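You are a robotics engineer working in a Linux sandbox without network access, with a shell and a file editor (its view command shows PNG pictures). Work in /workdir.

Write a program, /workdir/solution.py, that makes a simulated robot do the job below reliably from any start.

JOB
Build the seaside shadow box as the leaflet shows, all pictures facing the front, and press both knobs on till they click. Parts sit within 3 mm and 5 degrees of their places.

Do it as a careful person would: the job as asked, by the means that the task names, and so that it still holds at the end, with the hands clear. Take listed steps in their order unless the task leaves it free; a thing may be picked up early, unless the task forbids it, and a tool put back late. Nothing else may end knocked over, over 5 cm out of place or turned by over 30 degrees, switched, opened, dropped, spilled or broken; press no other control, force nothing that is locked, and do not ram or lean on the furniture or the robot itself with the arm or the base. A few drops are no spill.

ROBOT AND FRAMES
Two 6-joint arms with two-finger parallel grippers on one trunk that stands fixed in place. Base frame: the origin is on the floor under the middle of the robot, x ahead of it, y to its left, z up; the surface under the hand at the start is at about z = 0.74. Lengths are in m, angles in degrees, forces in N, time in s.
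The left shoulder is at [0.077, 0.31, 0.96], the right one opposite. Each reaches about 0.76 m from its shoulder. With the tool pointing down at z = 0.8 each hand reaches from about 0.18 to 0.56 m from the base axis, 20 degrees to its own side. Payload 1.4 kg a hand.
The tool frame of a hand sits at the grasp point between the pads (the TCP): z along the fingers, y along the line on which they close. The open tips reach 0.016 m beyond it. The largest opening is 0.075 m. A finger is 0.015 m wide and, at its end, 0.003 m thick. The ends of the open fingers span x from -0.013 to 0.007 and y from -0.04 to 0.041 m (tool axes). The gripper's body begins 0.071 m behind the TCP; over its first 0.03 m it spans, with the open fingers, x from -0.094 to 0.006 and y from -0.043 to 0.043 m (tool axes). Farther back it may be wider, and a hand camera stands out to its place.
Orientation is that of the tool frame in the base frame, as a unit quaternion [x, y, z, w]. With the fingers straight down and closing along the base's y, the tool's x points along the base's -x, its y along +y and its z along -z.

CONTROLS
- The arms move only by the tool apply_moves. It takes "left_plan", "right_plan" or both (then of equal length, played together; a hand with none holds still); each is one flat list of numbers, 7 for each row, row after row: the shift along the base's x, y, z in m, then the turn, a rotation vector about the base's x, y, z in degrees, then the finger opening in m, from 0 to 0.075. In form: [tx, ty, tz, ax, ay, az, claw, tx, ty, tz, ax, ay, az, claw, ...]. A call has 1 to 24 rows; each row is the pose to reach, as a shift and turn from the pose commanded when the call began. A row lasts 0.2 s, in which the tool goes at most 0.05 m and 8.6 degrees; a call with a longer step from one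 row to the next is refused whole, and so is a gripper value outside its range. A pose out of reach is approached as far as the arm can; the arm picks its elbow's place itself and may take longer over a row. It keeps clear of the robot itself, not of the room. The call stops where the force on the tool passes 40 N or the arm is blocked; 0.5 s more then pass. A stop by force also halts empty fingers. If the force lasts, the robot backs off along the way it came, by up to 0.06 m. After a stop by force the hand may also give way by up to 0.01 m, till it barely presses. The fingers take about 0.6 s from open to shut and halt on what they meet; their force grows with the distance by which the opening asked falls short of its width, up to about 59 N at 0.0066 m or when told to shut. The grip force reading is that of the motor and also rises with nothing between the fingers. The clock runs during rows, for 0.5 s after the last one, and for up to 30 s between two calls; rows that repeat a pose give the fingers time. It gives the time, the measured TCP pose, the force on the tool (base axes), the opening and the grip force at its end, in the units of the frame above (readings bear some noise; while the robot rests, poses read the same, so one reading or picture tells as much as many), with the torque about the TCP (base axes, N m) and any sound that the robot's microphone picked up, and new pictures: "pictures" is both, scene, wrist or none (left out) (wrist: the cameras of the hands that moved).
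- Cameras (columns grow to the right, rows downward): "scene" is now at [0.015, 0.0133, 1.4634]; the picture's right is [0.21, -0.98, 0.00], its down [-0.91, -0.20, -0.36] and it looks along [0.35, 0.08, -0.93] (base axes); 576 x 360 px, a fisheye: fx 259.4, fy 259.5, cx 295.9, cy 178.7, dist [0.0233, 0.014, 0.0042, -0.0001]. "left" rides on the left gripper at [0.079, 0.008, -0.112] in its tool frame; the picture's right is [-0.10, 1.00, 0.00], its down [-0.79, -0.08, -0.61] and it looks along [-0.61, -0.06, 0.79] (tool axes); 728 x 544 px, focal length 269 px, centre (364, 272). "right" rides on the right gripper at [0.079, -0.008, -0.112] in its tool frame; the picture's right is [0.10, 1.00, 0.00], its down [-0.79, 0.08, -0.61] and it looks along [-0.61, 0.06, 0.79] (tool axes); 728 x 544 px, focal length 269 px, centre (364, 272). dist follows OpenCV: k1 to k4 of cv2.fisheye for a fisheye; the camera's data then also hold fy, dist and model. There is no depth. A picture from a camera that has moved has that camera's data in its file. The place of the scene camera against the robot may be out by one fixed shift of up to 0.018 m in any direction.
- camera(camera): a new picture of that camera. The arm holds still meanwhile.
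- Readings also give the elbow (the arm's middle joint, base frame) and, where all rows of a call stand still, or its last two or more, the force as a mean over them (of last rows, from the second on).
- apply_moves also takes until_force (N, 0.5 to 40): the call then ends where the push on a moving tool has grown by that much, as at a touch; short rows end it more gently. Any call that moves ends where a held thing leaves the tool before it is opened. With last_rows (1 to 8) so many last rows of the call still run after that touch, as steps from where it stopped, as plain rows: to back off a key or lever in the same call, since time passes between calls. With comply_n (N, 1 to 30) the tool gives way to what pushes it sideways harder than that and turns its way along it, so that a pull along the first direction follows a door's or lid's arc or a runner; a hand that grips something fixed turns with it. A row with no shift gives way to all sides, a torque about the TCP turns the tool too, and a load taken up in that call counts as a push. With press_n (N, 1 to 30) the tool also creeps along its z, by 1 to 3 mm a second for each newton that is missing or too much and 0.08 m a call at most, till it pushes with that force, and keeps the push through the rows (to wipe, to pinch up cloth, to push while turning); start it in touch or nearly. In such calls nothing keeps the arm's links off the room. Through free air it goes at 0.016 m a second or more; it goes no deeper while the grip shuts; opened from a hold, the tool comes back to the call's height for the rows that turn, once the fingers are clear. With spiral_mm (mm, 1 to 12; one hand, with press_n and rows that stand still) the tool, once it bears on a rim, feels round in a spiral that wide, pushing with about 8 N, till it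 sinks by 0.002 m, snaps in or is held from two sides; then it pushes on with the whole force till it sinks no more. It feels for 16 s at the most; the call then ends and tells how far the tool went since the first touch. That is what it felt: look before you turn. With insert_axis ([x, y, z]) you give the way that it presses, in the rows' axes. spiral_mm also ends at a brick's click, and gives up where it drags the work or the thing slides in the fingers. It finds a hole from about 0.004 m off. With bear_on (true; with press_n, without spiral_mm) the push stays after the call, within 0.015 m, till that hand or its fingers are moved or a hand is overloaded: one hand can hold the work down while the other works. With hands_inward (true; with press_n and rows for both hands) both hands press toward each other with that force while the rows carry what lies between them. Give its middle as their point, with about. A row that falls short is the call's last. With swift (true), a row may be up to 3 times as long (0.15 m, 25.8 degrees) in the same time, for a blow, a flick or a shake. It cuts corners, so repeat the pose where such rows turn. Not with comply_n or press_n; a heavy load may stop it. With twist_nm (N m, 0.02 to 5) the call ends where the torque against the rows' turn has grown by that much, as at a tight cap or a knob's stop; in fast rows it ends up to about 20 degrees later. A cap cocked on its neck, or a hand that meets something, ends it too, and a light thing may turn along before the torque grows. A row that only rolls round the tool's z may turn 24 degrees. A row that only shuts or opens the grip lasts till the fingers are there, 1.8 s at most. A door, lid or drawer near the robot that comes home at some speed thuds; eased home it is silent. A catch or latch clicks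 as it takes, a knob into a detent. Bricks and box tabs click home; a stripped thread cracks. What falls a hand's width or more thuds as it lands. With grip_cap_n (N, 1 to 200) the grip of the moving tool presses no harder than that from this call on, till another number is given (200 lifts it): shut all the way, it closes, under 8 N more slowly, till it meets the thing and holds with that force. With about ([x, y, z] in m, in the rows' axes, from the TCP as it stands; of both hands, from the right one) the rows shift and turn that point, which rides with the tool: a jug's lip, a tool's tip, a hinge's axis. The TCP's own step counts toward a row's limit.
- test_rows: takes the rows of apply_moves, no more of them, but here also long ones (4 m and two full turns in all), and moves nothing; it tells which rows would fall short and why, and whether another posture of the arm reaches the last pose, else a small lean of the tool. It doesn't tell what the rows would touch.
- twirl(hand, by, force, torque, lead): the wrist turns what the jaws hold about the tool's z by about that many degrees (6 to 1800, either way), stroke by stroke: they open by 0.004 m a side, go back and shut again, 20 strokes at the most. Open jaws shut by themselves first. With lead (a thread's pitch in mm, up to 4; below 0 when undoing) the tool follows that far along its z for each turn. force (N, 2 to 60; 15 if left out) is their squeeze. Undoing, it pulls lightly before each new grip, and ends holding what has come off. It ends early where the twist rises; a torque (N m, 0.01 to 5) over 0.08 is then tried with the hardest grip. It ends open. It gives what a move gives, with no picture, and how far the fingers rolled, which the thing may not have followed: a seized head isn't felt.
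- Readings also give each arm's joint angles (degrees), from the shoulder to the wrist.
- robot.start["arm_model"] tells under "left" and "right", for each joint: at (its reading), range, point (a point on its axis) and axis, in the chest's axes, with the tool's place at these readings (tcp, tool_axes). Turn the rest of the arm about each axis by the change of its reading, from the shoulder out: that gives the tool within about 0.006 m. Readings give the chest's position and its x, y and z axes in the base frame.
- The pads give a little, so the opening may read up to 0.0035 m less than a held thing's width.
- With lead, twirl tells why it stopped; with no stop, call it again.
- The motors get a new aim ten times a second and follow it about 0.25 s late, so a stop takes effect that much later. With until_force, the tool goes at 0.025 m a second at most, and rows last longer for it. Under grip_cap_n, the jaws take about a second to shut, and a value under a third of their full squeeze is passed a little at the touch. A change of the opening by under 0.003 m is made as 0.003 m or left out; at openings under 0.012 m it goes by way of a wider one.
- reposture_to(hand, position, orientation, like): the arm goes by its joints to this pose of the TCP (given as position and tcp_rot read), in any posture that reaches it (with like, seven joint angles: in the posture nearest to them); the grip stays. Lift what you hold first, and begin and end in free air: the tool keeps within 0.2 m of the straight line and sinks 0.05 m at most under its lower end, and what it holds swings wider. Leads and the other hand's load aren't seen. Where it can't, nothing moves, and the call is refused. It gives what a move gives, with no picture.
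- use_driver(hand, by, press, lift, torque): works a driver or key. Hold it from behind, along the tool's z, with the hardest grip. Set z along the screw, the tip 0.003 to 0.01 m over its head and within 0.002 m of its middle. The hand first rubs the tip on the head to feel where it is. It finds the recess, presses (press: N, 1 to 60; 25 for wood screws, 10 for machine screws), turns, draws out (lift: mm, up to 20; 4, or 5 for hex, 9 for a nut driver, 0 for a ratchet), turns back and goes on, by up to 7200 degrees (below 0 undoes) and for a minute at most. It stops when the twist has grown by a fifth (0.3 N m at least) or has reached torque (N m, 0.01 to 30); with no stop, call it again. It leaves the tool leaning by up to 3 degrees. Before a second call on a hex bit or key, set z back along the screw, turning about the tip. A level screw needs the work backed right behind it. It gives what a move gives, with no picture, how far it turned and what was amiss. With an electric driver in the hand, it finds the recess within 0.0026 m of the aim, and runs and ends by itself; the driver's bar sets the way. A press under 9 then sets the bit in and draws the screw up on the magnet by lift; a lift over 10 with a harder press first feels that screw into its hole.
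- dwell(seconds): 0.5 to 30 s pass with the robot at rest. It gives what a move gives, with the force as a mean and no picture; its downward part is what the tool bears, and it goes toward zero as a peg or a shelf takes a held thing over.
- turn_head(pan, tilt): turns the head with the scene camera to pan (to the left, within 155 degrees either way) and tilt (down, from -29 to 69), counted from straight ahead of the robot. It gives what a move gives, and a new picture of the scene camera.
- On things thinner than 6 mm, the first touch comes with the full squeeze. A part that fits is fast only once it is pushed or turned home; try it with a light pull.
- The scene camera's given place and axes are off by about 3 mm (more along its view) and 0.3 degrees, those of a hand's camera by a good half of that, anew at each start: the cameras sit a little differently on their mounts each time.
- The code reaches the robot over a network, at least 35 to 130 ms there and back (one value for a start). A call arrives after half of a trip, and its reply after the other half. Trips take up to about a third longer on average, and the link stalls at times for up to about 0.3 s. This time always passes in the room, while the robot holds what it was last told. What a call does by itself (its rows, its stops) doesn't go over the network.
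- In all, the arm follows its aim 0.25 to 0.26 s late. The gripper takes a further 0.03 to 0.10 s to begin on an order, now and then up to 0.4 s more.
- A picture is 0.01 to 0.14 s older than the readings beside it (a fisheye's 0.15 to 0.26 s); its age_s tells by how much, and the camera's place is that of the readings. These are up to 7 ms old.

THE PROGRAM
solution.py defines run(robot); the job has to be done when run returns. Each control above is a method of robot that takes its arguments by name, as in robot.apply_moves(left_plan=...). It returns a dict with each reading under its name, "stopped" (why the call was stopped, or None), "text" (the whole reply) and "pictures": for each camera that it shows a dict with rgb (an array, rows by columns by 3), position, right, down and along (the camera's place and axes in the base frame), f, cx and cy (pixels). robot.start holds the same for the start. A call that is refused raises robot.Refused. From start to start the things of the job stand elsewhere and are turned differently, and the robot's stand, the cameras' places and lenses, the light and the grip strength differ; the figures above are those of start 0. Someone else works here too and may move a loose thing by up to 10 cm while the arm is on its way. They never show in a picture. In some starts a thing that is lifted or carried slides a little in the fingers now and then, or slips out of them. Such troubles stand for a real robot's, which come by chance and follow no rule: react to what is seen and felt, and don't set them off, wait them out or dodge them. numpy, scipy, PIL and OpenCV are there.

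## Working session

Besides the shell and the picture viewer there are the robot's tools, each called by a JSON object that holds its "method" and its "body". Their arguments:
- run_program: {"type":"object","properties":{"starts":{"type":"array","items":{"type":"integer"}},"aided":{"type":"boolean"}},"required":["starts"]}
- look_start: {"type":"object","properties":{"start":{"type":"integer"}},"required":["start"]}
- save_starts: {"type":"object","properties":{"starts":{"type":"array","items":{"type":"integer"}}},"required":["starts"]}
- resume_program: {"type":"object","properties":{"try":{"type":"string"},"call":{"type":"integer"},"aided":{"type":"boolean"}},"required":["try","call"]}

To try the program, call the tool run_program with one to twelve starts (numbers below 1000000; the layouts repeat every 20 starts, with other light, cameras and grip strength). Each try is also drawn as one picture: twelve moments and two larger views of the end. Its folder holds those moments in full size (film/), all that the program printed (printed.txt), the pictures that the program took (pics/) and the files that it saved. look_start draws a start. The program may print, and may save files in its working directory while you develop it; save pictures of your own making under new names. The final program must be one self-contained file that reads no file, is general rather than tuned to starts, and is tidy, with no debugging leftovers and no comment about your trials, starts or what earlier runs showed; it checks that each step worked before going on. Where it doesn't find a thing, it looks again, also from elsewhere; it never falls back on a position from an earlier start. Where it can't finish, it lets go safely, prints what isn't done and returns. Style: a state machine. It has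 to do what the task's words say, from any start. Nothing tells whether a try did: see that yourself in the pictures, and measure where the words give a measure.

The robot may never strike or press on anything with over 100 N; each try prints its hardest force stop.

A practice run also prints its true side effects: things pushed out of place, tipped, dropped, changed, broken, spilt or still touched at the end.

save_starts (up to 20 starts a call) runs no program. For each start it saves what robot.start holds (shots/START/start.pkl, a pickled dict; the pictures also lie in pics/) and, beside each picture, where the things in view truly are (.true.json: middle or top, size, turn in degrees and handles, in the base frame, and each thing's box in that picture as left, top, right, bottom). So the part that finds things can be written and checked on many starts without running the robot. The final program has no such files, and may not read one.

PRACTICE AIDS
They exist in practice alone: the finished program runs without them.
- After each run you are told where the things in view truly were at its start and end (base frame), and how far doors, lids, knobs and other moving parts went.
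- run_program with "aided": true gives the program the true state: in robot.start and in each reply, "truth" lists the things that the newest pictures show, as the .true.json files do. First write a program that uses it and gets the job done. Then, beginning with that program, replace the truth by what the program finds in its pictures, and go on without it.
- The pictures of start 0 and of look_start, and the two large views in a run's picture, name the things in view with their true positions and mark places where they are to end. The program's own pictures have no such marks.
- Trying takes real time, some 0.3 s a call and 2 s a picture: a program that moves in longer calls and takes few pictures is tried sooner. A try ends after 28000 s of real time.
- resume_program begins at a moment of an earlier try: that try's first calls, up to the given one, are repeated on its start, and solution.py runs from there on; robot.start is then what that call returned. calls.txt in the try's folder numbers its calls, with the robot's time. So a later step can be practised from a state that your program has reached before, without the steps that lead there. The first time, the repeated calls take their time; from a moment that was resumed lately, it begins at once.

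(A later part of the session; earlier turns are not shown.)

```bash
cd /workdir && cat src/40_parts.py src/50_belief.py
```

```text
# ---------------------------------------------------------------------------
# The kit. Every part has x to the right, y to the back and z up from its foot (mm).
# ---------------------------------------------------------------------------
TABLE_Z = 0.74
BOARD_TOP, FLOOR_TOP, POST_TOP, PIN_TOP, LID_THICKNESS, SOCKET_DEPTH = 7.0, 12.0, 103.0, 118.5, 5.8, 8.6
PINS = (np.array([-80.5, -54.5]), np.array([80.5, 54.5]))

TABLE_COLOUR, SAND, SEA, BEECH = (200, 172, 130), (200, 182, 124), (72, 142, 190), (205, 172, 122)
WALNUT, WALNUT_TOP, PLYWOOD, SLATE = (128, 82, 54), (158, 110, 80), (165, 118, 88), (104, 108, 112)
WHITE, RED, YELLOW, GREEN = (235, 230, 222), (180, 42, 44), (220, 175, 45), (80, 150, 70)
PALE_BLUE, TEAL, NAVY, CHARCOAL = (170, 205, 225), (85, 165, 165), (35, 85, 150), (62, 62, 64)


def rectangle(x0, x1, z0, z1):
    return [(x0, z0), (x1, z0), (x1, z1), (x0, z1)]


def stroke(a, b, width):
    a, b = np.array(a, float), np.array(b, float)
    side = np.array([b[1] - a[1], a[0] - b[0]]) * width / 2 / np.linalg.norm(b - a)
    return [a - side, b - side, b + side, a + side]


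def plate(pieces, paint=(), edge=PLYWOOD, back=BEECH):
    """A 4 mm plate from convex (outline, colour) pieces, with painted shapes on its front."""
    mesh = Mesh()
    for outline, colour in pieces:
        mesh.loft([(x, -2, z) for x, z in outline], [(x, 2, z) for x, z in outline], edge, (colour, back or colour))
    for layer, (outline, colour) in enumerate(paint):
        for side in (-1, 1)[:1 if back else 2]:
            mesh.face([(x, side * (2.02 + 0.002 * layer), z) for x, z in outline], colour, (0, side, 0))
    return mesh


def tab(length, colour=PLYWOOD, height=9.5):
    return rectangle(-length / 2, length / 2, 0, height), colour


def breakers(length, count, top, drop, colour, foam, tab_length):
    width = length / count
    arc = [(width / 2 * s, top - drop * s * s) for s in np.linspace(1, -1, 7)]
    pieces, paint = [tab(tab_length)], []
    for middle in (np.arange(count) - (count - 1) / 2) * width:
        foot = [(middle - width / 2, 9.5), (middle + width / 2, 9.5)]
        pieces.append((foot + [(middle + x, z) for x, z in arc], foam))
        paint.append((foot + [(middle + x, z - 2.6) for x, z in arc], colour))
    return plate(pieces, paint)


def huts_mesh():
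    pieces, paint = [tab(30)], []
    for x, colour in ((-20, RED), (0, YELLOW), (20, GREEN)):
        foot = [(x - 10, 9.5), (x + 10, 9.5)]
        pieces.append((foot + [(x + 10, 35.7), (x, 45), (x - 10, 35.7)], WHITE))
        paint += [(foot + [(x + 10, 33.2), (x, 42.3), (x - 10, 33.2)], colour),
                  (rectangle(x - 4.2, x + 4.2, 13.2, 32), WHITE), (disc(x, 37.8, 2.1, 8), WHITE)]
    return plate(pieces, paint)


def boat_mesh():
    return plate([tab(18, (45, 110, 160), 21.5), ([(-15, 21.5), (15, 21.5), (22, 31.5), (-22, 31.5)], RED),
                  ([(-20.5, 31.5), (21, 31.5), (11, 47), (-10.6, 47)], WHITE),
                  ([(-10.6, 47), (11, 47), (1, 62), (-1, 62)], WHITE)],
                 [([(-17, 33.5), (-2, 33.5), (-2, 58)], YELLOW), (rectangle(-1, 1, 31.5, 62), WALNUT),
                  ([(-18.5, 27.2), (18.5, 27.2), (19.5, 29), (-19.5, 29)], WHITE)])


def pier_mesh():
    return plate([tab(38), (rectangle(-34, 34, 9.5, 44), (105, 165, 195)), (rectangle(-28, -2, 44, 54), WHITE),
                  ([(-30, 54), (0, 54), (-9, 61), (-21, 61)], GREEN)],
                 [(rectangle(-34, 34, 40, 44), WALNUT)]
                 + [(rectangle(x - 1.2, x + 1.2, 9.5, 40), WALNUT) for x in range(-30, 31, 10)]
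                 + [(rectangle(x - 1.5, x + 1.5, 46, 52), (35, 55, 90)) for x in (-24, -18, -12, -6)])


def lighthouse_mesh():
    def band(z0, z1):
        a, b = (10.3 - (z - 25) * 4 / 45 for z in (z0, z1))
        return [(-a, z0), (a, z0), (b, z1), (-b, z1)]

    return plate([tab(22), ([(-18, 9.5), (18, 9.5), (16, 20), (11, 25), (-12, 25), (-17, 21)], (105, 95, 88)),
                  (band(25, 70), RED), (rectangle(-8.3, 8.3, 70, 73), (35, 32, 30)),
                  (rectangle(-5, 5, 73, 79.7), YELLOW), ([(-6.8, 79.7), (6.8, 79.7), (0, 87)], RED)],
                 [(band(z0, z1), WHITE) for z0, z1 in ((25, 31.7), (39.5, 46.7), (54.5, 61.7))])


def wheel_mesh():
    cabins = disc(0, 58, 23.5, 12)
    return plate([tab(26), (disc(0, 58, 29, 24), PALE_BLUE),
                  ([(-19.7, 9.5), (19.7, 9.5), (10.5, 31.5), (-10.5, 31.5)], PALE_BLUE)],
                 [(stroke((0, 58), (x, 9.5), 2.5), (70, 82, 92)) for x in (-16, 16)]
                 + [(disc(x, z, 3.7, 10), (RED, YELLOW, (125, 75, 165))[k % 3]) for k, (x, z) in enumerate(cabins)]
                 + [(disc(0, 58, 3, 10), RED)])


def side_mesh():
    return plate([(rectangle(-50, 50, 0, 90), WHITE)],
                 [(rectangle(x, x + 8, 0, 90), TEAL) for x in range(-44, 44, 16)], WHITE, None)


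def sky_mesh():
    return plate([(rectangle(-76, 76, 0, 90), (125, 180, 230))],
                 [(rectangle(-76, 76, 0, 30.5), (50, 115, 170)), (disc(15, 73, 9), (245, 210, 70))], BEECH, BEECH)


def pane_mesh():
    """Only the border that is printed on both faces is drawn; through the glass it looks dark."""
    border = [rectangle(-76, -66, 0, 90), rectangle(66, 76, 0, 90), rectangle(-66, 66, 83.2, 90),
              rectangle(-66, 66, 0, 4.6)]
    border += [[(66 * s, z), (62.8 * s, z), (66 * s, z + rise)]
               for s in (-1, 1) for z, rise in ((4.6, 3.2), (83.2, -3.2))]
    mesh = Mesh().fill([(-76, -2, 0), (76, 2, 90)])
    for outline, side in itertools.product(border, (-1, 1)):
        corners = [(x, 2 * side, z) for x, z in outline]
        mesh.face(corners, (215, 210, 208), (0, side, 0)).face(corners, (105, 110, 110), (0, -side, 0))
    return mesh


def add_socket(mesh, x, y, z, length, height, colour, floor, slot=4.7, wall=3.0, lead=1.0):
    def ring(grow, level):
        a, b = (length + slot - 4) / 2 + grow, slot / 2 + grow
        return np.array([(u, v, level) for u, v in rectangle(x - a, x + a, y - b, y + b)])

    rings = [ring(wall, z), ring(wall, z + height), ring(lead, z + height), ring(0, z + height - 1.5 * lead),
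             ring(0, z + 0.05)]
    up = np.array([0, 0, 1])
    for k, outward in enumerate(np.array([(-1, 0, 0), (0, -1, 0), (1, 0, 0), (0, 1, 0)])):
        for a, b, facing, shade in zip(rings, rings[1:], (outward, up, up, -outward), (0.6, 1, 0.92, 0.42)):
            mesh.face([a[k - 1], a[k], b[k], b[k - 1]], colour, facing, shade)
    mesh.face(rings[-1], floor, up, 0.7).fill(np.vstack(rings))


def post_mesh():
    """A corner post with its two grooves; its outer corner is at the origin."""
    mesh, neck = Mesh(), POST_TOP - 1.5
    pillars = ((-11.6, 0, -11.6, 0, (1, 0, 1, 0)), (-16, -7.9, -16, -7.9, (0, 1, 0, 1)),
               (-16, -11.6, -3.3, 0, (0, 0, 1, 0)), (-3.3, 0, -16, -11.6, (1, 0, 0, 0)))
    for x0, x1, y0, y1, grooved in pillars:
        low = rectangle(x0, x1, y0, y1)
        high = rectangle(*(np.array([x0, x1, y0, y1]) + 1.2 * np.array(grooved) * (1, -1, 1, -1)))
        for k, (outward, side) in enumerate((((-1, 0, 0), 0), ((0, -1, 0), 2), ((1, 0, 0), 1), ((0, 1, 0), 3))):
            a, b = low[k - 1], low[k]
            mesh.face([(*a, FLOOR_TOP), (*b, FLOOR_TOP), (*b, neck), (*a, neck)], WALNUT, outward,
                      0.25 if grooved[side] else None)
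            mesh.face([(*a, neck), (*b, neck), (*high[k], POST_TOP), (*high[k - 1], POST_TOP)], WALNUT, outward)
        mesh.face([(*corner, POST_TOP) for corner in high], WALNUT_TOP, (0, 0, 1))
    return mesh.fill([(-16, -16, FLOOR_TOP), (0, 0, POST_TOP)])


# For each cutout: its mesh, the length of its tab, its holder on the board, its socket in the box,
# the height to which the fingertips reach down, and where along it they may pinch.
CUTOUTS = {
    "surf": (breakers(128, 7, 25, 4.5, (165, 205, 200), WHITE, 60), 60, (-62, -105), (0, -36), 12.5, (-18, 0, 18)),
    "beach huts": (huts_mesh(), 30, (85, -105), (-36, -17), 27, (0,)),
    "boat": (boat_mesh(), 18, (85, -50), (38, -17), 32, (0,)),
    "wave": (breakers(132, 6, 36, 4.5, NAVY, (130, 170, 215), 76), 76, (-62, -50), (0, 1), 19, (-11, 0, 5, 11)),
    "pier": (pier_mesh(), 38, (-75, 10), (-32, 19), 37, (-12,)),
    "lighthouse": (lighthouse_mesh(), 22, (95, 10), (48, 21), 54, (0,)),
    "big wheel": (wheel_mesh(), 26, (15, 10), (4, 37), 60, (0,)),
}
SIDE_HOLDERS, SKY_HOLDER, PANE_HOLDER, RAILS = ((66, 85), (-66, 85)), (-30, 115), (-30, 60), (-108, 48)
HOLDER_DEPTH = 12.0


def box_mesh():
    mesh, post = Mesh().block((-88, 88), (-62, 62), (0, FLOOR_TOP), WALNUT, SAND), post_mesh()
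    mesh.face([(x, -62.1, z) for x, z in rectangle(-28, 28, 1, 11)], (190, 145, 50), (0, -1, 0))
    for x, y in rectangle(-1, 1, -1, 1):
        mesh.add(post, pose((88 * x * MM, 62 * y * MM, 0), np.diag([x, y, 1.0])))
    for x, y in PINS:
        mesh.drum(x, y, (POST_TOP, PIN_TOP - 2), (3, 3), BEECH, False)
        mesh.drum(x, y, (PIN_TOP - 2, PIN_TOP), (3, 1.8), BEECH)
    for name, (_, length, _, (x, y), _, _) in CUTOUTS.items():
        add_socket(mesh, x, y, FLOOR_TOP, length, SOCKET_DEPTH,
                   (205, 185, 130) if name in ("surf", "beach huts") else SEA, (120, 105, 80))
    return mesh


def board_mesh(holders, rails=()):
    mesh = Mesh().block((-140, 140), (-140, 140), (0, BOARD_TOP), CHARCOAL, SLATE)
    for (x, y), length, depth in holders:
        add_socket(mesh, x, y, BOARD_TOP, length, depth, BEECH, CHARCOAL)
    for x in rails:
        mesh.block((x - 4, x + 4), (-100, -20), (BOARD_TOP, 15.5), BEECH)
    return mesh


def lid_mesh():
    mesh, top = Mesh(), LID_THICKNESS
    for s in (-1, 1):
        mesh.block((-88, 88), (44 * s, 62 * s), (0, top), WALNUT, WALNUT_TOP)
        mesh.block((68 * s, 88 * s), (-44, 44), (0, top), WALNUT, WALNUT_TOP)
        mesh.block((70 * s, 83.3 * s), (-7, 7), (top, 17), WALNUT)
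    for x, y in PINS:
        mesh.face([(*corner, top + 0.05) for corner in disc(x, y, 3.5)], (50, 34, 24), (0, 0, 1))
    return mesh.block((-83, 83), (-7, 7), (17, 27.3), WALNUT, WALNUT_TOP)


def knob_mesh():
    return Mesh().drum(0, 0, (0, 14.3), (9, 9), RED, False).drum(0, 0, (14.3, 17), (9, 6.6), (195, 52, 54))


def leaflet_mesh():
    """The leaflet on its easel, with its title and pictures as plain patches."""
    patches = [(rectangle(-182, -20, 272, 284), (130, 128, 126)), (rectangle(-143, -58, 18, 80), (140, 112, 95)),
               (rectangle(52, 148, 14, 80), (155, 118, 70))]
    patches += [(rectangle(x - 29, x + 29, z, z + 46), (178, 170, 160))
                for x in (-150, -50, 50, 150) for z in (102, 186)]
    sheet = plate([(rectangle(-210, 210, 0, 297), WHITE)], patches, WHITE, WHITE)
    return Mesh().add(sheet, turn("x", -30) @ shift(y=2 * MM)).block((-210, 210), (6, 185), (0, 4), WHITE)


# ---------------------------------------------------------------------------
# The hand, in the tool frame (mm)
# ---------------------------------------------------------------------------
FINGER_TIP = 16 * MM
# Up the finger: height, far edge, thickness.
FINGER_PROFILE = np.array([(15.7, -3.8, 2.8), (9.2, -12, 3.9), (-0.8, -21.6, 5.5), (-12.8, -31.5, 7.9),
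                           (-25.8, -44.5, 13.3), (-34, -55, 16.6), (-41, -67, 19.5), (-46.5, -80, 21.7),
                           (-50.5, -94, 23.4), (-61, -94, 26)])
MIRROR = pose(matrix=np.diag([1.0, -1.0, 1.0]))
DOWN = pose(matrix=np.diag([-1.0, 1.0, -1.0]))


def finger_rings(heights):
    rings = []
    for z in heights:
        far, thick = (np.interp(-z, -FINGER_PROFILE[:, 0], FINGER_PROFILE[:, k]) for k in (1, 2))
        inner = (15.7 - z) * 0.038
        rings.append([(far, inner, z), (6.6, inner, z), (6.6, thick, z), (far, 0.2 * inner + 0.8 * thick, z)])
    return np.array(rings)


def finger_mesh():
    mesh, rings = Mesh(), finger_rings(FINGER_PROFILE[:, 0])
    for lower, upper in zip(rings, rings[1:]):
        mesh.loft(lower, upper, (50, 50, 52))
    mesh.shades = [1.0] * len(mesh.shades)
    return mesh


FINGER = finger_mesh()
CARRIAGE = Mesh().block((-94, 8), (-28, 29), (-72, -53), CHARCOAL)
PALM = (Mesh().block((-94, 7), (-50, 50), (-100, -62), CHARCOAL).drum(-44, 0, (-200, -100), (34, 34), CHARCOAL)
        .block((69, 89), (-16, 16), (-140, -124), CHARCOAL))


def hand_items(T, width):
    jaws = T @ shift(y=width / 2), T @ MIRROR @ shift(y=width / 2)
    return [(mesh, jaw) for mesh in (FINGER, CARRIAGE) for jaw in jaws] + [(PALM, T)]


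def finger_probes():
    """Points on a finger's outer face, and closely along its far edge, which overhangs what is pinched."""
    rings = finger_rings(np.arange(15.7, -62, -7.0))
    edge = finger_rings(np.interp(np.linspace(0, 8, 21), range(10), FINGER_PROFILE[:, 0]))
    return np.vstack([rings[:, 2] + share * (rings[:, 3] - rings[:, 2]) for share in (0, 0.33, 0.67)]
                     + [edge[:, 0], edge[:, 3], (edge[:, 0] + edge[:, 3])[10:] / 2])


FINGER_PROBES = finger_probes()


def hand_probes(width):
    """Balls (x, y, z, radius in m) that outline the hand with its camera."""
    outer = FINGER_PROBES + (0, width / 2 / MM, 0)
    fingers = np.c_[np.vstack([outer, outer * (1, -1, 1)]), np.zeros(2 * len(outer))]
    body = [(x, y, -74, 12) for x in np.linspace(-82, -5, 6) for y in np.linspace(-36, 36, 5)]
    wrist = [(-44, 0, -115, 40), (-44, 0, -165, 45), (20, 0, -122, 8), (45, 0, -120, 8), (82, 0, -117, 22)]
    return np.vstack([fingers, body, wrist]) * MM
# ---------------------------------------------------------------------------
# The belief: where everything is, and how surely (one Kalman filter)
# ---------------------------------------------------------------------------
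def sigmas(mm, degrees):
    """Standard deviations of a step, from shifts in mm and turns in degrees (one for all, or one per axis)."""
    return np.r_[np.broadcast_to(mm, 3) * MM, np.radians(np.broadcast_to(degrees, 3))]


def flat(mm, degrees):
    """Standard deviations for a thing that stands on a level surface."""
    return sigmas((mm, mm, 0.1), (0.03, 0.03, degrees))


class Thing:
    """Anything with a pose against a parent (None for the base frame)."""

    def __init__(self, name, mesh, parent, local):
        self.name, self.mesh, self.parent, self.local = name, mesh, parent, local
        self.slopes, self.span = np.eye(6), None

    def pose(self):
        return self.local if self.parent is None else self.parent.pose() @ self.local

    def item(self):
        return self.mesh, self.pose()

    def advance(self, step):
        self.local = self.local @ nudge(step)

    def rides_on(self, other):
        return self is other or (self.parent is not None and self.parent.rides_on(other))


class Joints(Thing):
    """The tool's pose as the motors read it, corrected by an offset for each joint."""

    def __init__(self, chain, shoulder):
        super().__init__("joints", None, shoulder, np.eye(4))
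        self.chain, self.offsets = chain, np.zeros(6)
        self.reading, self.angles, self.places = chain.tool, chain.rest, None

    def advance(self, step):
        self.offsets = self.offsets + np.degrees(step)
        self.local, self.places, self.slopes = self.chain.forward(self.angles + self.offsets)

    def read(self, reading):
        self.reading, self.angles = reading, self.chain.solve(reading)[0]
        self.advance(np.zeros(6))


class Belief:
    """The things, and the joint covariance of a small step of each against its parent."""

    def __init__(self):
        self.things, self.spread = [], np.zeros((0, 0))

    def add(self, thing, sigma):
        size = len(self.spread)
        thing.span, self.spread = slice(size, size + 6), np.pad(self.spread, (0, 6))
        self.things.append(thing)
        self.loosen(thing, sigma)
        return thing

    def loosen(self, thing, sigma, about=np.eye(4)):
        """The thing may have moved by so much, about a frame given in its own."""
        root = adjoint(about) * sigma
        self.spread[thing.span, thing.span] += root @ root.T

    def fade(self, thing, share, sigma):
        """Keeps only a share of what is known of the thing's step."""
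        self.spread[thing.span] *= share
        self.spread[:, thing.span] *= share
        self.loosen(thing, sigma * np.sqrt(1 - share ** 2))

    def put(self, thing, parent, local, sigma):
        thing.parent, thing.local = parent, local
        self.fade(thing, 0, sigma)

    def slopes(self, thing):
        """The thing's step, in its own frame, for a unit of each unknown."""
        result, back, link = np.zeros((6, len(self.spread))), inverse(thing.pose()), thing
        while link is not None:
            result[:, link.span] = adjoint(back @ link.pose()) @ link.slopes
            link = link.parent
        return result

    def slopes_from(self, viewer, thing):
        """The thing's step against a viewer, in the viewer's frame."""
        return adjoint(inverse(viewer.pose()) @ thing.pose()) @ self.slopes(thing) - self.slopes(viewer)

    def attach(self, thing, parent):
        """From now on the thing rides on another parent."""
        before, place = self.slopes(thing), thing.pose()
        thing.parent, thing.local = parent, place if parent is None else inverse(parent.pose()) @ place
        change = np.eye(len(self.spread))
        change[thing.span] += before - self.slopes(thing)
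        self.spread = change @ self.spread @ change.T

    @contextlib.contextmanager
    def riding(self, things, carrier):
        """For a while, some loose things ride on a carrier."""
        for thing in things:
            self.attach(thing, carrier)
        try:
            yield
        finally:
            for thing in things:
                self.attach(thing, None)

    def gain(self, rows, noise):
        return self.spread @ rows.T @ np.linalg.inv(rows @ self.spread @ rows.T + np.diag(np.square(noise)))

    def tell(self, rows, surprise, noise):
        """Takes in a measurement: rows times the unknowns are surprise, give or take noise."""
        gain = self.gain(rows, noise)
        self.advance(gain @ surprise)
        self.spread = self.spread - gain @ rows @ self.spread

    def steer(self, thing, local, about, axes, sigma):
        """The thing is now at a new pose against its parent, as far as some axes of a frame in it go."""
        rows = np.zeros((6, len(self.spread)))
        rows[:, thing.span] = adjoint(inverse(about))
        self.tell(rows[axes], step_of(inverse(thing.local @ about) @ local @ about)[axes], sigma[axes])

    def advance(self, step):
        for thing in self.things:
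            thing.advance(step[thing.span])

    def state(self):
        return self.spread.copy(), [dict(vars(thing)) for thing in self.things]

    def restore(self, state):
        self.spread = state[0].copy()
        for thing, values in zip(self.things, state[1]):
            vars(thing).update(values)
```

```bash
cd /workdir && cat src/55_view.py src/60_arm.py
```

```text
# ---------------------------------------------------------------------------
# Seeing: fitting the belief to one picture, and searching it for a thing
# ---------------------------------------------------------------------------
class Match:
    """How well a thing's edges lay on a picture: the number of points, and the share that agreed."""

    def __init__(self, agreement=()):
        self.agreement, self.count = agreement, len(agreement)
        self.share = float(np.mean(agreement)) if self.count else 0.0
        self.seen = self.count >= 10 and self.share >= 0.4
        self.clear = self.seen and self.share >= 0.55
        self.missing = self.count >= 20 and not self.seen


def pooled(matches):
    return Match(np.concatenate([match.agreement for match in matches]))


def overall(matches):
    """The share of all the matched things' points that agreed."""
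    return pooled(matches.values()).share


def witnessed(matches, thing):
    """A thing's Match. If it lies in deep shadow, the things that ride on it may tell better that it is there."""
    together = pooled([match for other, match in matches.items() if other.rides_on(thing)])
    return together if together.share > matches[thing].share and matches[thing].share > 0.15 else matches[thing]


class View:
    """One picture, the camera that took it, and a function that lists the items that may hide parts of it."""

    def __init__(self, belief, picture, camera, screens=list):
        self.belief, self.picture, self.camera, self.screens, self.fields = belief, picture, camera, screens, {}

    def corners(self, thing):
        """Some of the thing's corners that lie in the picture, in the camera's frame."""
        lens, corners = self.picture.lens, thing.mesh.packed().corners
        points = apply(inverse(self.camera.pose()) @ thing.pose(), corners[::1 + len(corners) // 60])
        pixels = lens.project(points)
        return points[(points[:, 2] > 0.03) & (pixels >= 0).all(1) & (pixels < (lens.width, lens.height)).all(1)]

    def doubt(self, thing):
        """How many pixels the thing may be off in the picture (one standard deviation)."""
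        points, moves = self.corners(thing), self.belief.slopes_from(self.camera, thing)
        if not len(points):
            return 0.0
        spread = moves @ self.belief.spread @ moves.T
        rows = [pixel_slopes(points, axis, self.picture.lens.f) for axis in np.eye(2)]
        return np.sqrt(max(((slopes @ spread) * slopes).sum(1).mean() for slopes in rows))

    def field(self, shrink):
        """The directions of the picture's edges, and the nearness of what may screen them."""
        if shrink not in self.fields:
            lens, real = self.picture.level(shrink)
            screening = cv2.dilate(render(self.screens(), self.camera.pose(), lens, 1)[2], disc_kernel(2))
            self.fields[shrink] = np.dstack([direction_field(real), screening])
        return self.fields[shrink]

    def slide(self, things, move, reach, shrink):
        """Draws the things, after a move, and slides the drawing over the picture by up to reach pixels.

        Gives the best score, the shift in pixels, and the middle of the things' edges in the
        camera's frame; or None if they are not in view.
        """
        lens, camera = self.picture.level(shrink)[0], self.camera.pose()
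        items = [(thing.mesh, move @ thing.pose()) for thing in things]
        window = window_round(items, camera, lens, 3)
        if window is None:
            return None
        crop = lens.cropped(*window)
        colour, owner, nearness = render(items, camera, crop)
        own = (owner >= 0).astype(np.uint8)
        template = direction_field(features(colour)) * cv2.dilate(own, disc_kernel(1))[..., None]
        weight = (template ** 2).sum(2)
        v, u = np.nonzero((weight > 0.3) & (own > 0))
        if len(u) < 8:
            return None
        r, (x0, y0, x1, y1) = int(np.ceil(reach / shrink)), window
        area = np.pad(self.field(shrink), ((r, r), (r, r), (0, 0)))[y0:y1 + 2 * r, x0:x1 + 2 * r]
        area *= area[..., 6:] < BEHIND * nearness[v, u].mean()
        scores = sum(cv2.matchTemplate(area[..., k:k + 3].copy(), template[..., k:k + 3].copy(), cv2.TM_CCORR)
                     for k in (0, 3))
        _, best, _, place = cv2.minMaxLoc(scores / weight.sum())
        middle = crop.rays([[u.mean(), v.mean()]])[0] / nearness[v, u].mean()
        return best, (np.array(place) - r) * float(shrink), middle

    def span(self, thing, place):
        """The thing's size in the picture, in pixels, if it were at a pose."""
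        return thing.mesh.size() * self.picture.lens.f / gap(place, self.camera.pose())[0]

    def rough_step(self, things, axis):
        """A first step that lays the things roughly on the picture, by a turn about an axis and a shift."""
        lens, camera, place = self.picture.lens, self.camera.pose(), things[0].pose()
        moves = self.belief.slopes_from(self.camera, things[0])
        turning = axis @ camera[:3, :3] @ moves[3:]
        count = int(np.degrees(np.sqrt(turning @ self.belief.spread @ turning)))
        reach, shrink = min(3 * self.doubt(things[0]), 90), 2 if self.span(things[0], place) > 180 else 1
        best, step = -np.inf, np.zeros(len(turning))
        for angle in np.radians(2.5) * np.arange(-count, count + 1):
            spin = pose(place[:3, 3], rotation(axis * angle)) @ shift(*-place[:3, 3])
            found = self.slide(things, spin, reach, shrink)
            if found and found[0] > best:
                best, pixels, middle = found
                before = apply(inverse(spin @ camera) @ camera, middle)
                rows = np.vstack([pixel_slopes(before, np.eye(2), lens.f) @ moves, turning])
                surprise = np.r_[(lens.project(middle) - lens.project(before))[0] + pixels, angle]
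                step = self.belief.gain(rows, (0.7, 0.7, np.radians(0.7))) @ surprise
        return step

    def study(self, things, others=(), doubt=None, axis=None):
        """Fits the belief to the things' edges, the first thing being the main one. Gives each thing's Match.

        doubt is how many pixels that thing may be off, and axis the one about which it may be turned the most.
        """
        belief, matches = self.belief, {thing: Match() for thing in things}
        things = [thing for thing in things if len(self.corners(thing))]
        if not things:
            return matches
        before, prior = belief.state(), np.linalg.inv(belief.spread)
        step, information = np.zeros(len(prior)), 0
        if doubt is None:
            doubt = self.doubt(things[0])
            if doubt > 3.5:
                step = self.rough_step(things, self.camera.pose()[:3, 2] if axis is None else axis)
        levels = [(2, 4), (1, 3), (1, 2)]
        if self.span(things[0], things[0].pose()) < 120:
            levels = [(1, 4), (1, 3), (1, 2)]
        elif doubt > 2.5:
            levels = [(4, 4), (2, 4), (2, 3), (1, 3), (1, 2)]
        for shrink, reach in levels:
            belief.restore(before)
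            belief.advance(step)
            camera = self.camera.pose()
            edges = Edges(self.picture, camera, [thing.item() for thing in things],
                          [thing.item() for thing in others], self.screens(), shrink, reach)
            if not edges.count:
                continue
            maps = np.array([belief.slopes_from(self.camera, thing) for thing in things])
            blurs = [self.blur(thing) for thing in things]
            result = edges.solve(maps, blurs, prior, step, [True] * len(things))
            if (shrink, reach) == levels[-1]:
                matches.update({thing: Match(result[2][edges.item == k]) for k, thing in enumerate(things)})
                result = edges.solve(maps, blurs, prior, step, [matches[thing].seen for thing in things])
                information = result[1]
            step = result[0]
        belief.restore(before)
        if any(match.seen for match in matches.values()):
            belief.advance(step)
            belief.spread = np.linalg.inv(prior + information)
        return matches

    def blur(self, thing):
        """The spread of a thing's pose that one picture leaves, for faults of the lens and of the model.

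        The size of a small thing's outline tells little of its distance.
        """
        place = inverse(self.camera.pose()) @ thing.pose()
        root = adjoint(place) * sigmas(0.1 + 0.25 * np.linalg.norm(place[:3, 3]) / self.picture.lens.f / MM, 0.08)
        away = np.r_[place[:3, 3] * (6 * MM / thing.mesh.size()) ** 2, 0, 0, 0]
        return root @ root.T + np.outer(away, away)

    def on_level(self, pixels, z):
        """Where the rays through the pixels meet a height."""
        camera = self.camera.pose()
        rays = self.picture.lens.rays(pixels) @ camera[:3, :3].T
        return camera[:3, 3] + rays * ((z - camera[2, 3]) / np.minimum(rays[:, 2], -0.05))[:, None]

    def slid(self, things, guess, distance, shrink):
        """The best match of the things when the first is slid over its level from a guess: score and pose."""
        camera, lens = self.camera.pose(), self.picture.lens
        reach = min(distance * lens.f / gap(guess, camera)[0], 120)
        found = self.slide(things, guess @ inverse(things[0].pose()), reach, shrink)
        if not found:
            return -1.0, guess
        middle = apply(camera, found[2])
        return found[0], shift(*self.on_level(lens.project(found[2]) + found[1], middle[2])[0] - middle) @ guess

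    def search(self, things, guesses, distance, sigma, others=(), keep=4):
        """Seeks the first thing, with those riding on it, within a distance of the guessed poses.

        If it is found the belief takes it in. Gives its Match.
        """
        belief, thing = self.belief, things[0]
        span = self.span(thing, guesses[0]) if guesses else 0
        shrink = 4 if span > 200 else 2 if span > 50 else 1
        ranked = sorted((self.slid(things, guess, distance, shrink) for guess in guesses), key=lambda pair: -pair[0])
        ranked = sorted((self.slid(things, guess, 0.02, max(shrink // 2, 1)) for _, guess in ranked[:3 * keep]),
                        key=lambda pair: -pair[0])
        before, tried = belief.state(), []
        best = 0, Match(), before
        for _, guess in ranked:
            if len(tried) < keep and not any(within(guess, other, 0.01, 8) for other in tried):
                tried.append(guess)
                belief.restore(before)
                belief.put(thing, None, guess, sigma)
                matches = self.study(things, others, doubt=3 if shrink > 2 else 0)
                if witnessed(matches, thing).seen and overall(matches) > best[0]:
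                    best = overall(matches), witnessed(matches, thing), belief.state()
        belief.restore(best[2])
        return best[1]

    def red_spots(self, z, diameter):
        """The places, on a level, of red patches of about that size."""
        rgb = cv2.GaussianBlur(self.picture.rgb, (0, 0), 0.7).astype(np.float32)
        red = (rgb[..., 0] > 1.75 * rgb[..., 1] + 8) & (rgb[..., 0] > 1.6 * rgb[..., 2] + 8)
        count, _, stats, middles = cv2.connectedComponentsWithStats(red.astype(np.uint8))
        if count < 2:
            return []
        places, camera = self.on_level(middles[1:], z), self.camera.pose()
        across = diameter * self.picture.lens.f / ((places - camera[:3, 3]) @ camera[:3, 2])
        fill = stats[1:, cv2.CC_STAT_AREA] / across ** 2
        return list(places[(fill > 0.2) & (fill < 2.6)])


# ---------------------------------------------------------------------------
# Moving an arm
# ---------------------------------------------------------------------------
class Trouble(Exception):
    """A step did not work out."""


class Obstacles:
    """The bounding boxes of some (mesh, pose) items."""
    FAR = 0.04

    def __init__(self, items):
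        solids = [(inverse(T @ middle), half) for mesh, T in items for middle, half in mesh.solids]
        self.frames = np.array([frame for frame, _ in solids]).reshape(-1, 4, 4)
        self.halves = np.array([half for _, half in solids]).reshape(-1, 3)

    def distances(self, points, chosen=slice(None)):
        frames = self.frames[chosen]
        local = points @ frames[:, :3, :3].transpose(0, 2, 1) + frames[:, None, :3, 3]
        beyond = np.abs(local) - self.halves[chosen, None]
        return np.linalg.norm(np.maximum(beyond, 0), axis=2) + np.minimum(beyond.max(2), 0)

    def clearance(self, T, probes):
        """The least gap, up to FAR, between the boxes and balls (x, y, z, radius) given in the frame T."""
        points = apply(T, probes[:, :3])
        low, high = points.min(0), points.max(0)
        frames = self.frames
        middles = -(frames[:, None, :3, 3] @ frames[:, :3, :3])[:, 0]
        extents = (self.halves[:, None] @ np.abs(frames[:, :3, :3]))[:, 0] + self.FAR + probes[:, 3].max()
        near = ((middles + extents > low) & (middles - extents < high)).all(1)
        return min((self.distances(points, near) - probes[:, 3]).min(initial=self.FAR), self.FAR)


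class Arm:
    """One arm. All poses that it is given are true ones, as the belief has them."""
    OFFSETS = np.radians([0.5, 0.6, 0.6, 3, 2.5, 3.5])
    SLACK = sigmas(1.2, 0.35)
    FRICTION = np.array([0.13, 0.5, 0.2, 0.15, 0.24, 0.18])
    SCATTER, LEAST_STEP = np.radians([0.1, 0.14, 0.18, 0.16, 0.12, 0.13]), 0.06
    STIFFNESS, WIDEST = np.radians([80, 80, 80, 11, 10, 10]), 0.075

    def __init__(self, robot, belief, side):
        self.robot, self.belief, self.side, self.chain = robot, belief, side, Chain(robot.start, side)
        self.outward = 1 if side == "left" else -1
        self.berth = shift(0.186, 0.48 * self.outward, 0.99) @ turn("z", 55 * self.outward) @ DOWN
        self.shoulder = belief.add(Thing("shoulder", None, None, np.eye(4)), sigmas(25, 0.05))
        self.joints = belief.add(Joints(self.chain, self.shoulder), self.OFFSETS)
        self.tool = belief.add(Thing("hand", None, self.joints, np.eye(4)), self.SLACK)
        # Whatever the joints' offsets, the position reads about right on the table ahead of the shoulder.
        self.joints.read(shift(0.38, 0.31 * self.outward, 0.8) @ DOWN)
        belief.tell(belief.slopes(self.joints)[:3], np.zeros(3), np.full(3, 2.5 * MM))
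        self.clicks = 0
        self.note(robot.start)
        shot = robot.start["pictures"][side]
        self.lens, mount = hand_picture(shot).lens, inverse(self.joints.reading) @ camera_pose(shot)
        self.camera = belief.add(Thing("camera", None, self.tool, mount), sigmas(1.5, 0.2))
        self.command, self.opening = self.joints.reading, self.width
        self.friction, self.sag = self.FRICTION, np.zeros(6)

    def pose(self):
        return self.tool.pose()

    def items(self):
        return hand_items(self.pose(), self.width)

    def fingers(self):
        return Mesh().add(FINGER, shift(y=self.width / 2)).add(FINGER, MIRROR @ shift(y=self.width / 2))

    def links(self):
        """The forearm and the wrist, as rough bars."""
        bars, places = [], apply(self.shoulder.local, self.joints.places)
        for a, b in zip(places[1:5], places[2:6]):
            length = np.linalg.norm(b - a)
            axis = np.cross((0, 0, 1), b - a)
            lean = rotation(axis / (np.linalg.norm(axis) + 1e-9) * np.arccos((b - a)[2] / length))
            bars.append((Mesh().block((-42, 42), (-42, 42), (-30, length / MM + 30), CHARCOAL), pose(a, lean)))
        return bars

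    def balls(self, angles):
        """Balls (x, y, z, radius) that outline the arm from the elbow on, at these joint readings."""
        places = apply(self.shoulder.local, self.chain.forward(angles + self.joints.offsets)[1])
        spine, hand = np.vstack([np.linspace(places[2], places[3], 7), places[4:]]), hand_probes(self.opening)
        hand = np.vstack([hand[hand[:, 3] == 0][::5], hand[hand[:, 3] > 0]])
        return np.vstack([np.c_[spine, np.full(len(spine), 0.05)],
                          np.c_[apply(self.place(angles), hand[:, :3]), hand[:, 3]]])

    def holds(self, thickness):
        return self.opening == 0 and thickness - 3.6 * MM < self.width < thickness + 1.5 * MM

    def note(self, reply):
        """Takes in the readings of a reply. What was known of the arm's give fades as it moves."""
        side = self.side
        reading = pose(reply[side + "_position"], Rotation.from_quat(reply[side + "_tcp_rot"]).as_matrix())
        distance, angle = gap(reading, self.joints.reading)
        travel = distance / 0.25 + angle / 60
        share = np.exp(-travel)
        self.tool.local = nudge(share * step_of(self.tool.local))
        self.belief.fade(self.tool, share, self.SLACK)
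        self.belief.loosen(self.joints, self.OFFSETS * 0.03 * np.sqrt(travel))
        self.joints.read(reading)
        self.width = reply[side + "_width"]
        self.clicks += any(sound in reply["text"] for sound in ("snap", "click"))

    def solve(self, poses):
        """Joint readings at which the tool truly has these poses, and the degrees to spare."""
        return self.chain.solve(inverse(self.shoulder.local) @ poses @ inverse(self.tool.local), self.joints.offsets)

    def place(self, angles):
        """The tool's true pose at these joint readings."""
        return self.shoulder.local @ self.chain.forward(angles + self.joints.offsets)[0] @ self.tool.local

    def send(self, commands, opening=None, rest=1, pace=0.03, **options):
        """Plays commanded poses, with rows put between them as needed, and holds the last one. Gives the reply."""
        self.opening = min(self.opening if opening is None else opening, self.WIDEST)
        rows = []
        for a, b in zip([self.command, *commands], commands):
            count = max(1, int(np.ceil(max(np.divide(gap(a, b), (pace, 6))))))
            rows += [blend(a, b, (k + 1) / count) for k in range(count)]
        rows += [rows[-1] if rows else self.command] * rest
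        for first in range(0, len(rows), 22):
            chunk, origin = rows[first:first + 22], self.command
            plan = [[*(T[:3, 3] - origin[:3, 3]), *np.degrees(arc_between(origin, T)), self.opening] for T in chunk]
            reply = self.robot.apply_moves(**{self.side + "_plan": np.ravel(plan).tolist()}, **options)
            self.note(reply)
            self.command = chunk[-1]
            if reply["stopped"] or "out of reach" in reply["text"]:
                self.note(self.robot.dwell(seconds=1.0))
                self.command = self.aim(self.joints.angles)
                raise Trouble(f"the {self.side} arm was stopped: {reply['stopped'] or 'out of reach'}")
        return reply

    def eased(self, path):
        """A path of joint readings with more put between them where the elbow, nearly straight, has to go slowly."""
        rows = []
        for a, b in zip([self.joints.angles, *path], path):
            rate = np.interp(min(a[2], b[2]), (30, 55), (2, 6))
            rows += list(np.linspace(a, b, 2 + int(abs(b[2] - a[2]) / rate))[1:])
        return rows

    def drive(self, path, free=True, lead=0.0, **options):
        """Goes through joint readings, commanding each joint ahead by a lead and by what its friction holds back.

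        A joint that is to stay is commanded to the middle of its friction band. In free air, the
        error that remains tells how wide the bands are and where they lie.
        """
        reached, ways, commands = self.joints.angles, np.zeros(6), []
        for angles in self.eased(path):
            moving = np.abs(angles - reached) > self.LEAST_STEP
            ways = np.where(moving, np.sign(angles - reached), ways)
            reached = np.where(moving, angles, reached)
            commands.append(self.aim(reached + lead + ways * self.friction))
        self.send(commands, **options)
        if free:
            short = np.clip(reached - self.joints.angles, -1, 1)
            self.sag = np.clip(self.sag + 0.3 * short * ((ways != 0) | (np.abs(short) > 0.3)), -2.5, 2.5)
            self.friction = np.clip(self.friction + 0.1 * np.clip(short, -0.4, 0.4) * ways,
                                    0.5 * self.FRICTION, 2 * self.FRICTION)

    def aim(self, angles):
        """The pose to command for these joint angles, given how the joints sag."""
        return self.chain.forward(np.clip(angles + self.sag, *(self.chain.limits + (0.5, -0.5)).T))[0]

    def lead(self, points, forces):
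        """The degrees by which the soft joints are deflected when the hand exerts forces at points (base frame)."""
        here = self.pose()
        force, torque = np.sum(forces, 0), np.cross(np.subtract(points, here[:3, 3]), forces).sum(0)
        return self.joints.slopes.T @ np.r_[force @ here[:3, :3], torque @ here[:3, :3]] / self.STIFFNESS

    def glide(self, poses, pace=0.01, **options):
        """Goes straight from pose to pose."""
        path = []
        for a, b in zip([self.pose(), *poses], poses):
            count = max(1, int(np.ceil(max(np.divide(gap(a, b), (pace, 4))))))
            path += [blend(a, b, (k + 1) / count) for k in range(count)]
        self.drive(self.solve(path)[0], **options)

    def rise(self, height, **options):
        self.glide([shift(z=height) @ self.pose()], **options)

    def error(self, goal, point):
        """The step that would bring a point of the tool to the goal, and that point's step for a radian of each joint.

        Both are given in level axes: along the fingers' faces, across them, and up.
        """
        here, along = self.pose(), np.cross(goal[:3, 1], (0, 0, 1))
        along /= np.linalg.norm(along)
        axes = np.array([along, np.cross((0, 0, 1), along), (0, 0, 1)])
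        step = np.r_[axes @ (apply(goal, point) - apply(here, point)), axes @ arc_between(here, goal)]
        return step, adjoint(inverse(pose(apply(here, point), axes.T)) @ self.joints.pose()) @ self.joints.slopes

    def step_to(self, goal, point, tolerance, **options):
        """One small move toward the goal. As each joint that moves adds some scatter, only the useful ones do."""
        step, slopes = self.error(goal, point)
        step, slopes, best = step / tolerance, slopes / tolerance[:, None], (np.inf, None)
        for used in list(itertools.product((0, 1), repeat=6))[1:]:
            change = np.linalg.lstsq(slopes * used, step, rcond=None)[0]
            change *= np.degrees(np.abs(change)) > self.LEAST_STEP
            scatter = (slopes * self.SCATTER * (change != 0)) ** 2
            cost = ((step - slopes @ change) ** 2).sum() + 0.5 * scatter.sum() + 1e3 * (not change.any())
            best = min(best, (cost, np.degrees(change)), key=by_first)
        self.drive([self.joints.angles + best[1]], **options)

    def settle(self, goal, point, tolerance, tries=8, **options):
        """Corrects the arm until a point of the tool is within a tolerance of where it would be at the goal."""
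        for _ in range(tries):
            if (np.abs(self.error(goal, point)[0]) < tolerance).all():
                return
            self.step_to(goal, point, tolerance, **options)

    def push(self, goal, point, newtons, sway=0.0):
        """Presses a point of the tool straight down, by deflecting the joints from where they would be at a goal.

        With sway, a level force meanwhile winds outward to that many newtons, which works a caught part loose.
        """
        turns = np.linspace(0, 2, 15)[:15 * (sway > 0)]
        winding = sway * (0.4 + 0.3 * turns) * np.exp(2j * np.pi * turns)
        angles, commands = self.solve(goal)[0], []
        for level in (0, 0, *winding, 0):
            lead = self.lead([apply(self.pose(), point)], [(level.real, level.imag, -newtons)])
            commands.append(self.aim(angles + lead + np.clip(lead, -self.friction, self.friction)))
        self.send(commands, rest=2, pace=0.015 if sway else 0.008)

    def tow(self, track, held, sole):
        """Slides a gripped thing along a track. The joints lead by what the friction under its sole takes."""
        newtons = 3.5
        for first in range(0, len(track) - 1, 4):
            leg = track[first:first + 5]
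            feet, ways = apply(leg[0], sole), apply(leg[-1], sole) - apply(leg[0], sole)
            unit = self.lead(feet, ways / (np.linalg.norm(ways, axis=1)[:, None] + 0.3 * MM) / len(sole))
            goals = [shift(z=-2 * MM) @ T @ held for T in leg[1:]]
            self.glide(goals, pace=0.004, free=False, lead=newtons * unit)
            short, torques = self.solve(goals[-1])[0] - self.joints.angles, unit * self.STIFFNESS
            newtons = np.clip(newtons + 0.6 * short @ torques / (unit @ torques + 0.05), 1, 8)
        self.relax()

    def relax(self):
        """Stops pushing: the joints are commanded to where they are."""
        self.drive([self.joints.angles], free=False, pace=0.008)

    def jaws(self, opening):
        self.send([], opening, rest=4)

    def exits(self, end, obstacles, probes, room):
        """Clear ways up and in from a pose, each as its cost, its joint readings and the gap at its far end."""
        radius = self.chain.radius(end)
        inward = self.chain.to_wrist(end) * (-1, -1, 0) / radius
        needed, found = min(obstacles.clearance(end, probes) - 1.5 * MM, room), []
        for lift, pull, power in itertools.product((0, 0.03, 0.06, 0.1, 0.15), (0, 0.04, 0.09), (2, 0.7)):
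            if (power < 1 and not (lift and pull)) or pull > max(radius - 0.14, 0):
                continue
            shares = np.linspace(0, 1, 2 + int((lift + pull) / 0.015))
            steps = np.outer(shares ** power, inward * pull) + np.outer(shares, (0, 0, lift))
            path, spare = self.solve([shift(*step) @ end for step in steps])
            path = np.clip(path, *(self.chain.limits + (1, -1)).T)
            gaps = [obstacles.clearance(self.place(angles), probes) for angles in path]
            if min(gaps) >= needed:
                stretch = np.maximum(np.minimum(spare[0], (14, 3)) - spare.min(), 0) @ (0.012, 0.06)
                cost = lift + 1.3 * pull + 10 * max(room - gaps[-1], 0) + stretch
                found.append((cost, list(path), gaps[-1] - 1.5 * MM))
        return found

    def routes(self, goal, obstacles, probes, room=0.022):
        """Clear ways to the goal, as joint readings, the shortest first. A way may rise and draw in at either end."""
        def crossing(a, b, gaps):
            ends = self.place(a), self.place(b)
            distance, angle = gap(*ends)
            path = np.linspace(a, b, 2 + int(max(distance / 0.02, angle / 5, np.abs(b - a).max() / 5)))
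            for T in map(self.place, path):
                needed = min(room, *(near + 0.1 * gap(T, end)[0] for near, end in zip(gaps, ends)))
                if obstacles.clearance(T, probes) < needed:
                    return None
            return list(path)

        pairs = itertools.product(*(self.exits(end, obstacles, probes, room) for end in (self.pose(), goal)))
        for (_, first, near), (_, last, far) in sorted(pairs, key=lambda pair: pair[0][0] + pair[1][0]):
            middle = crossing(first[-1], last[-1], (near, far))
            if middle:
                yield first[1:] + middle + last[::-1]
```

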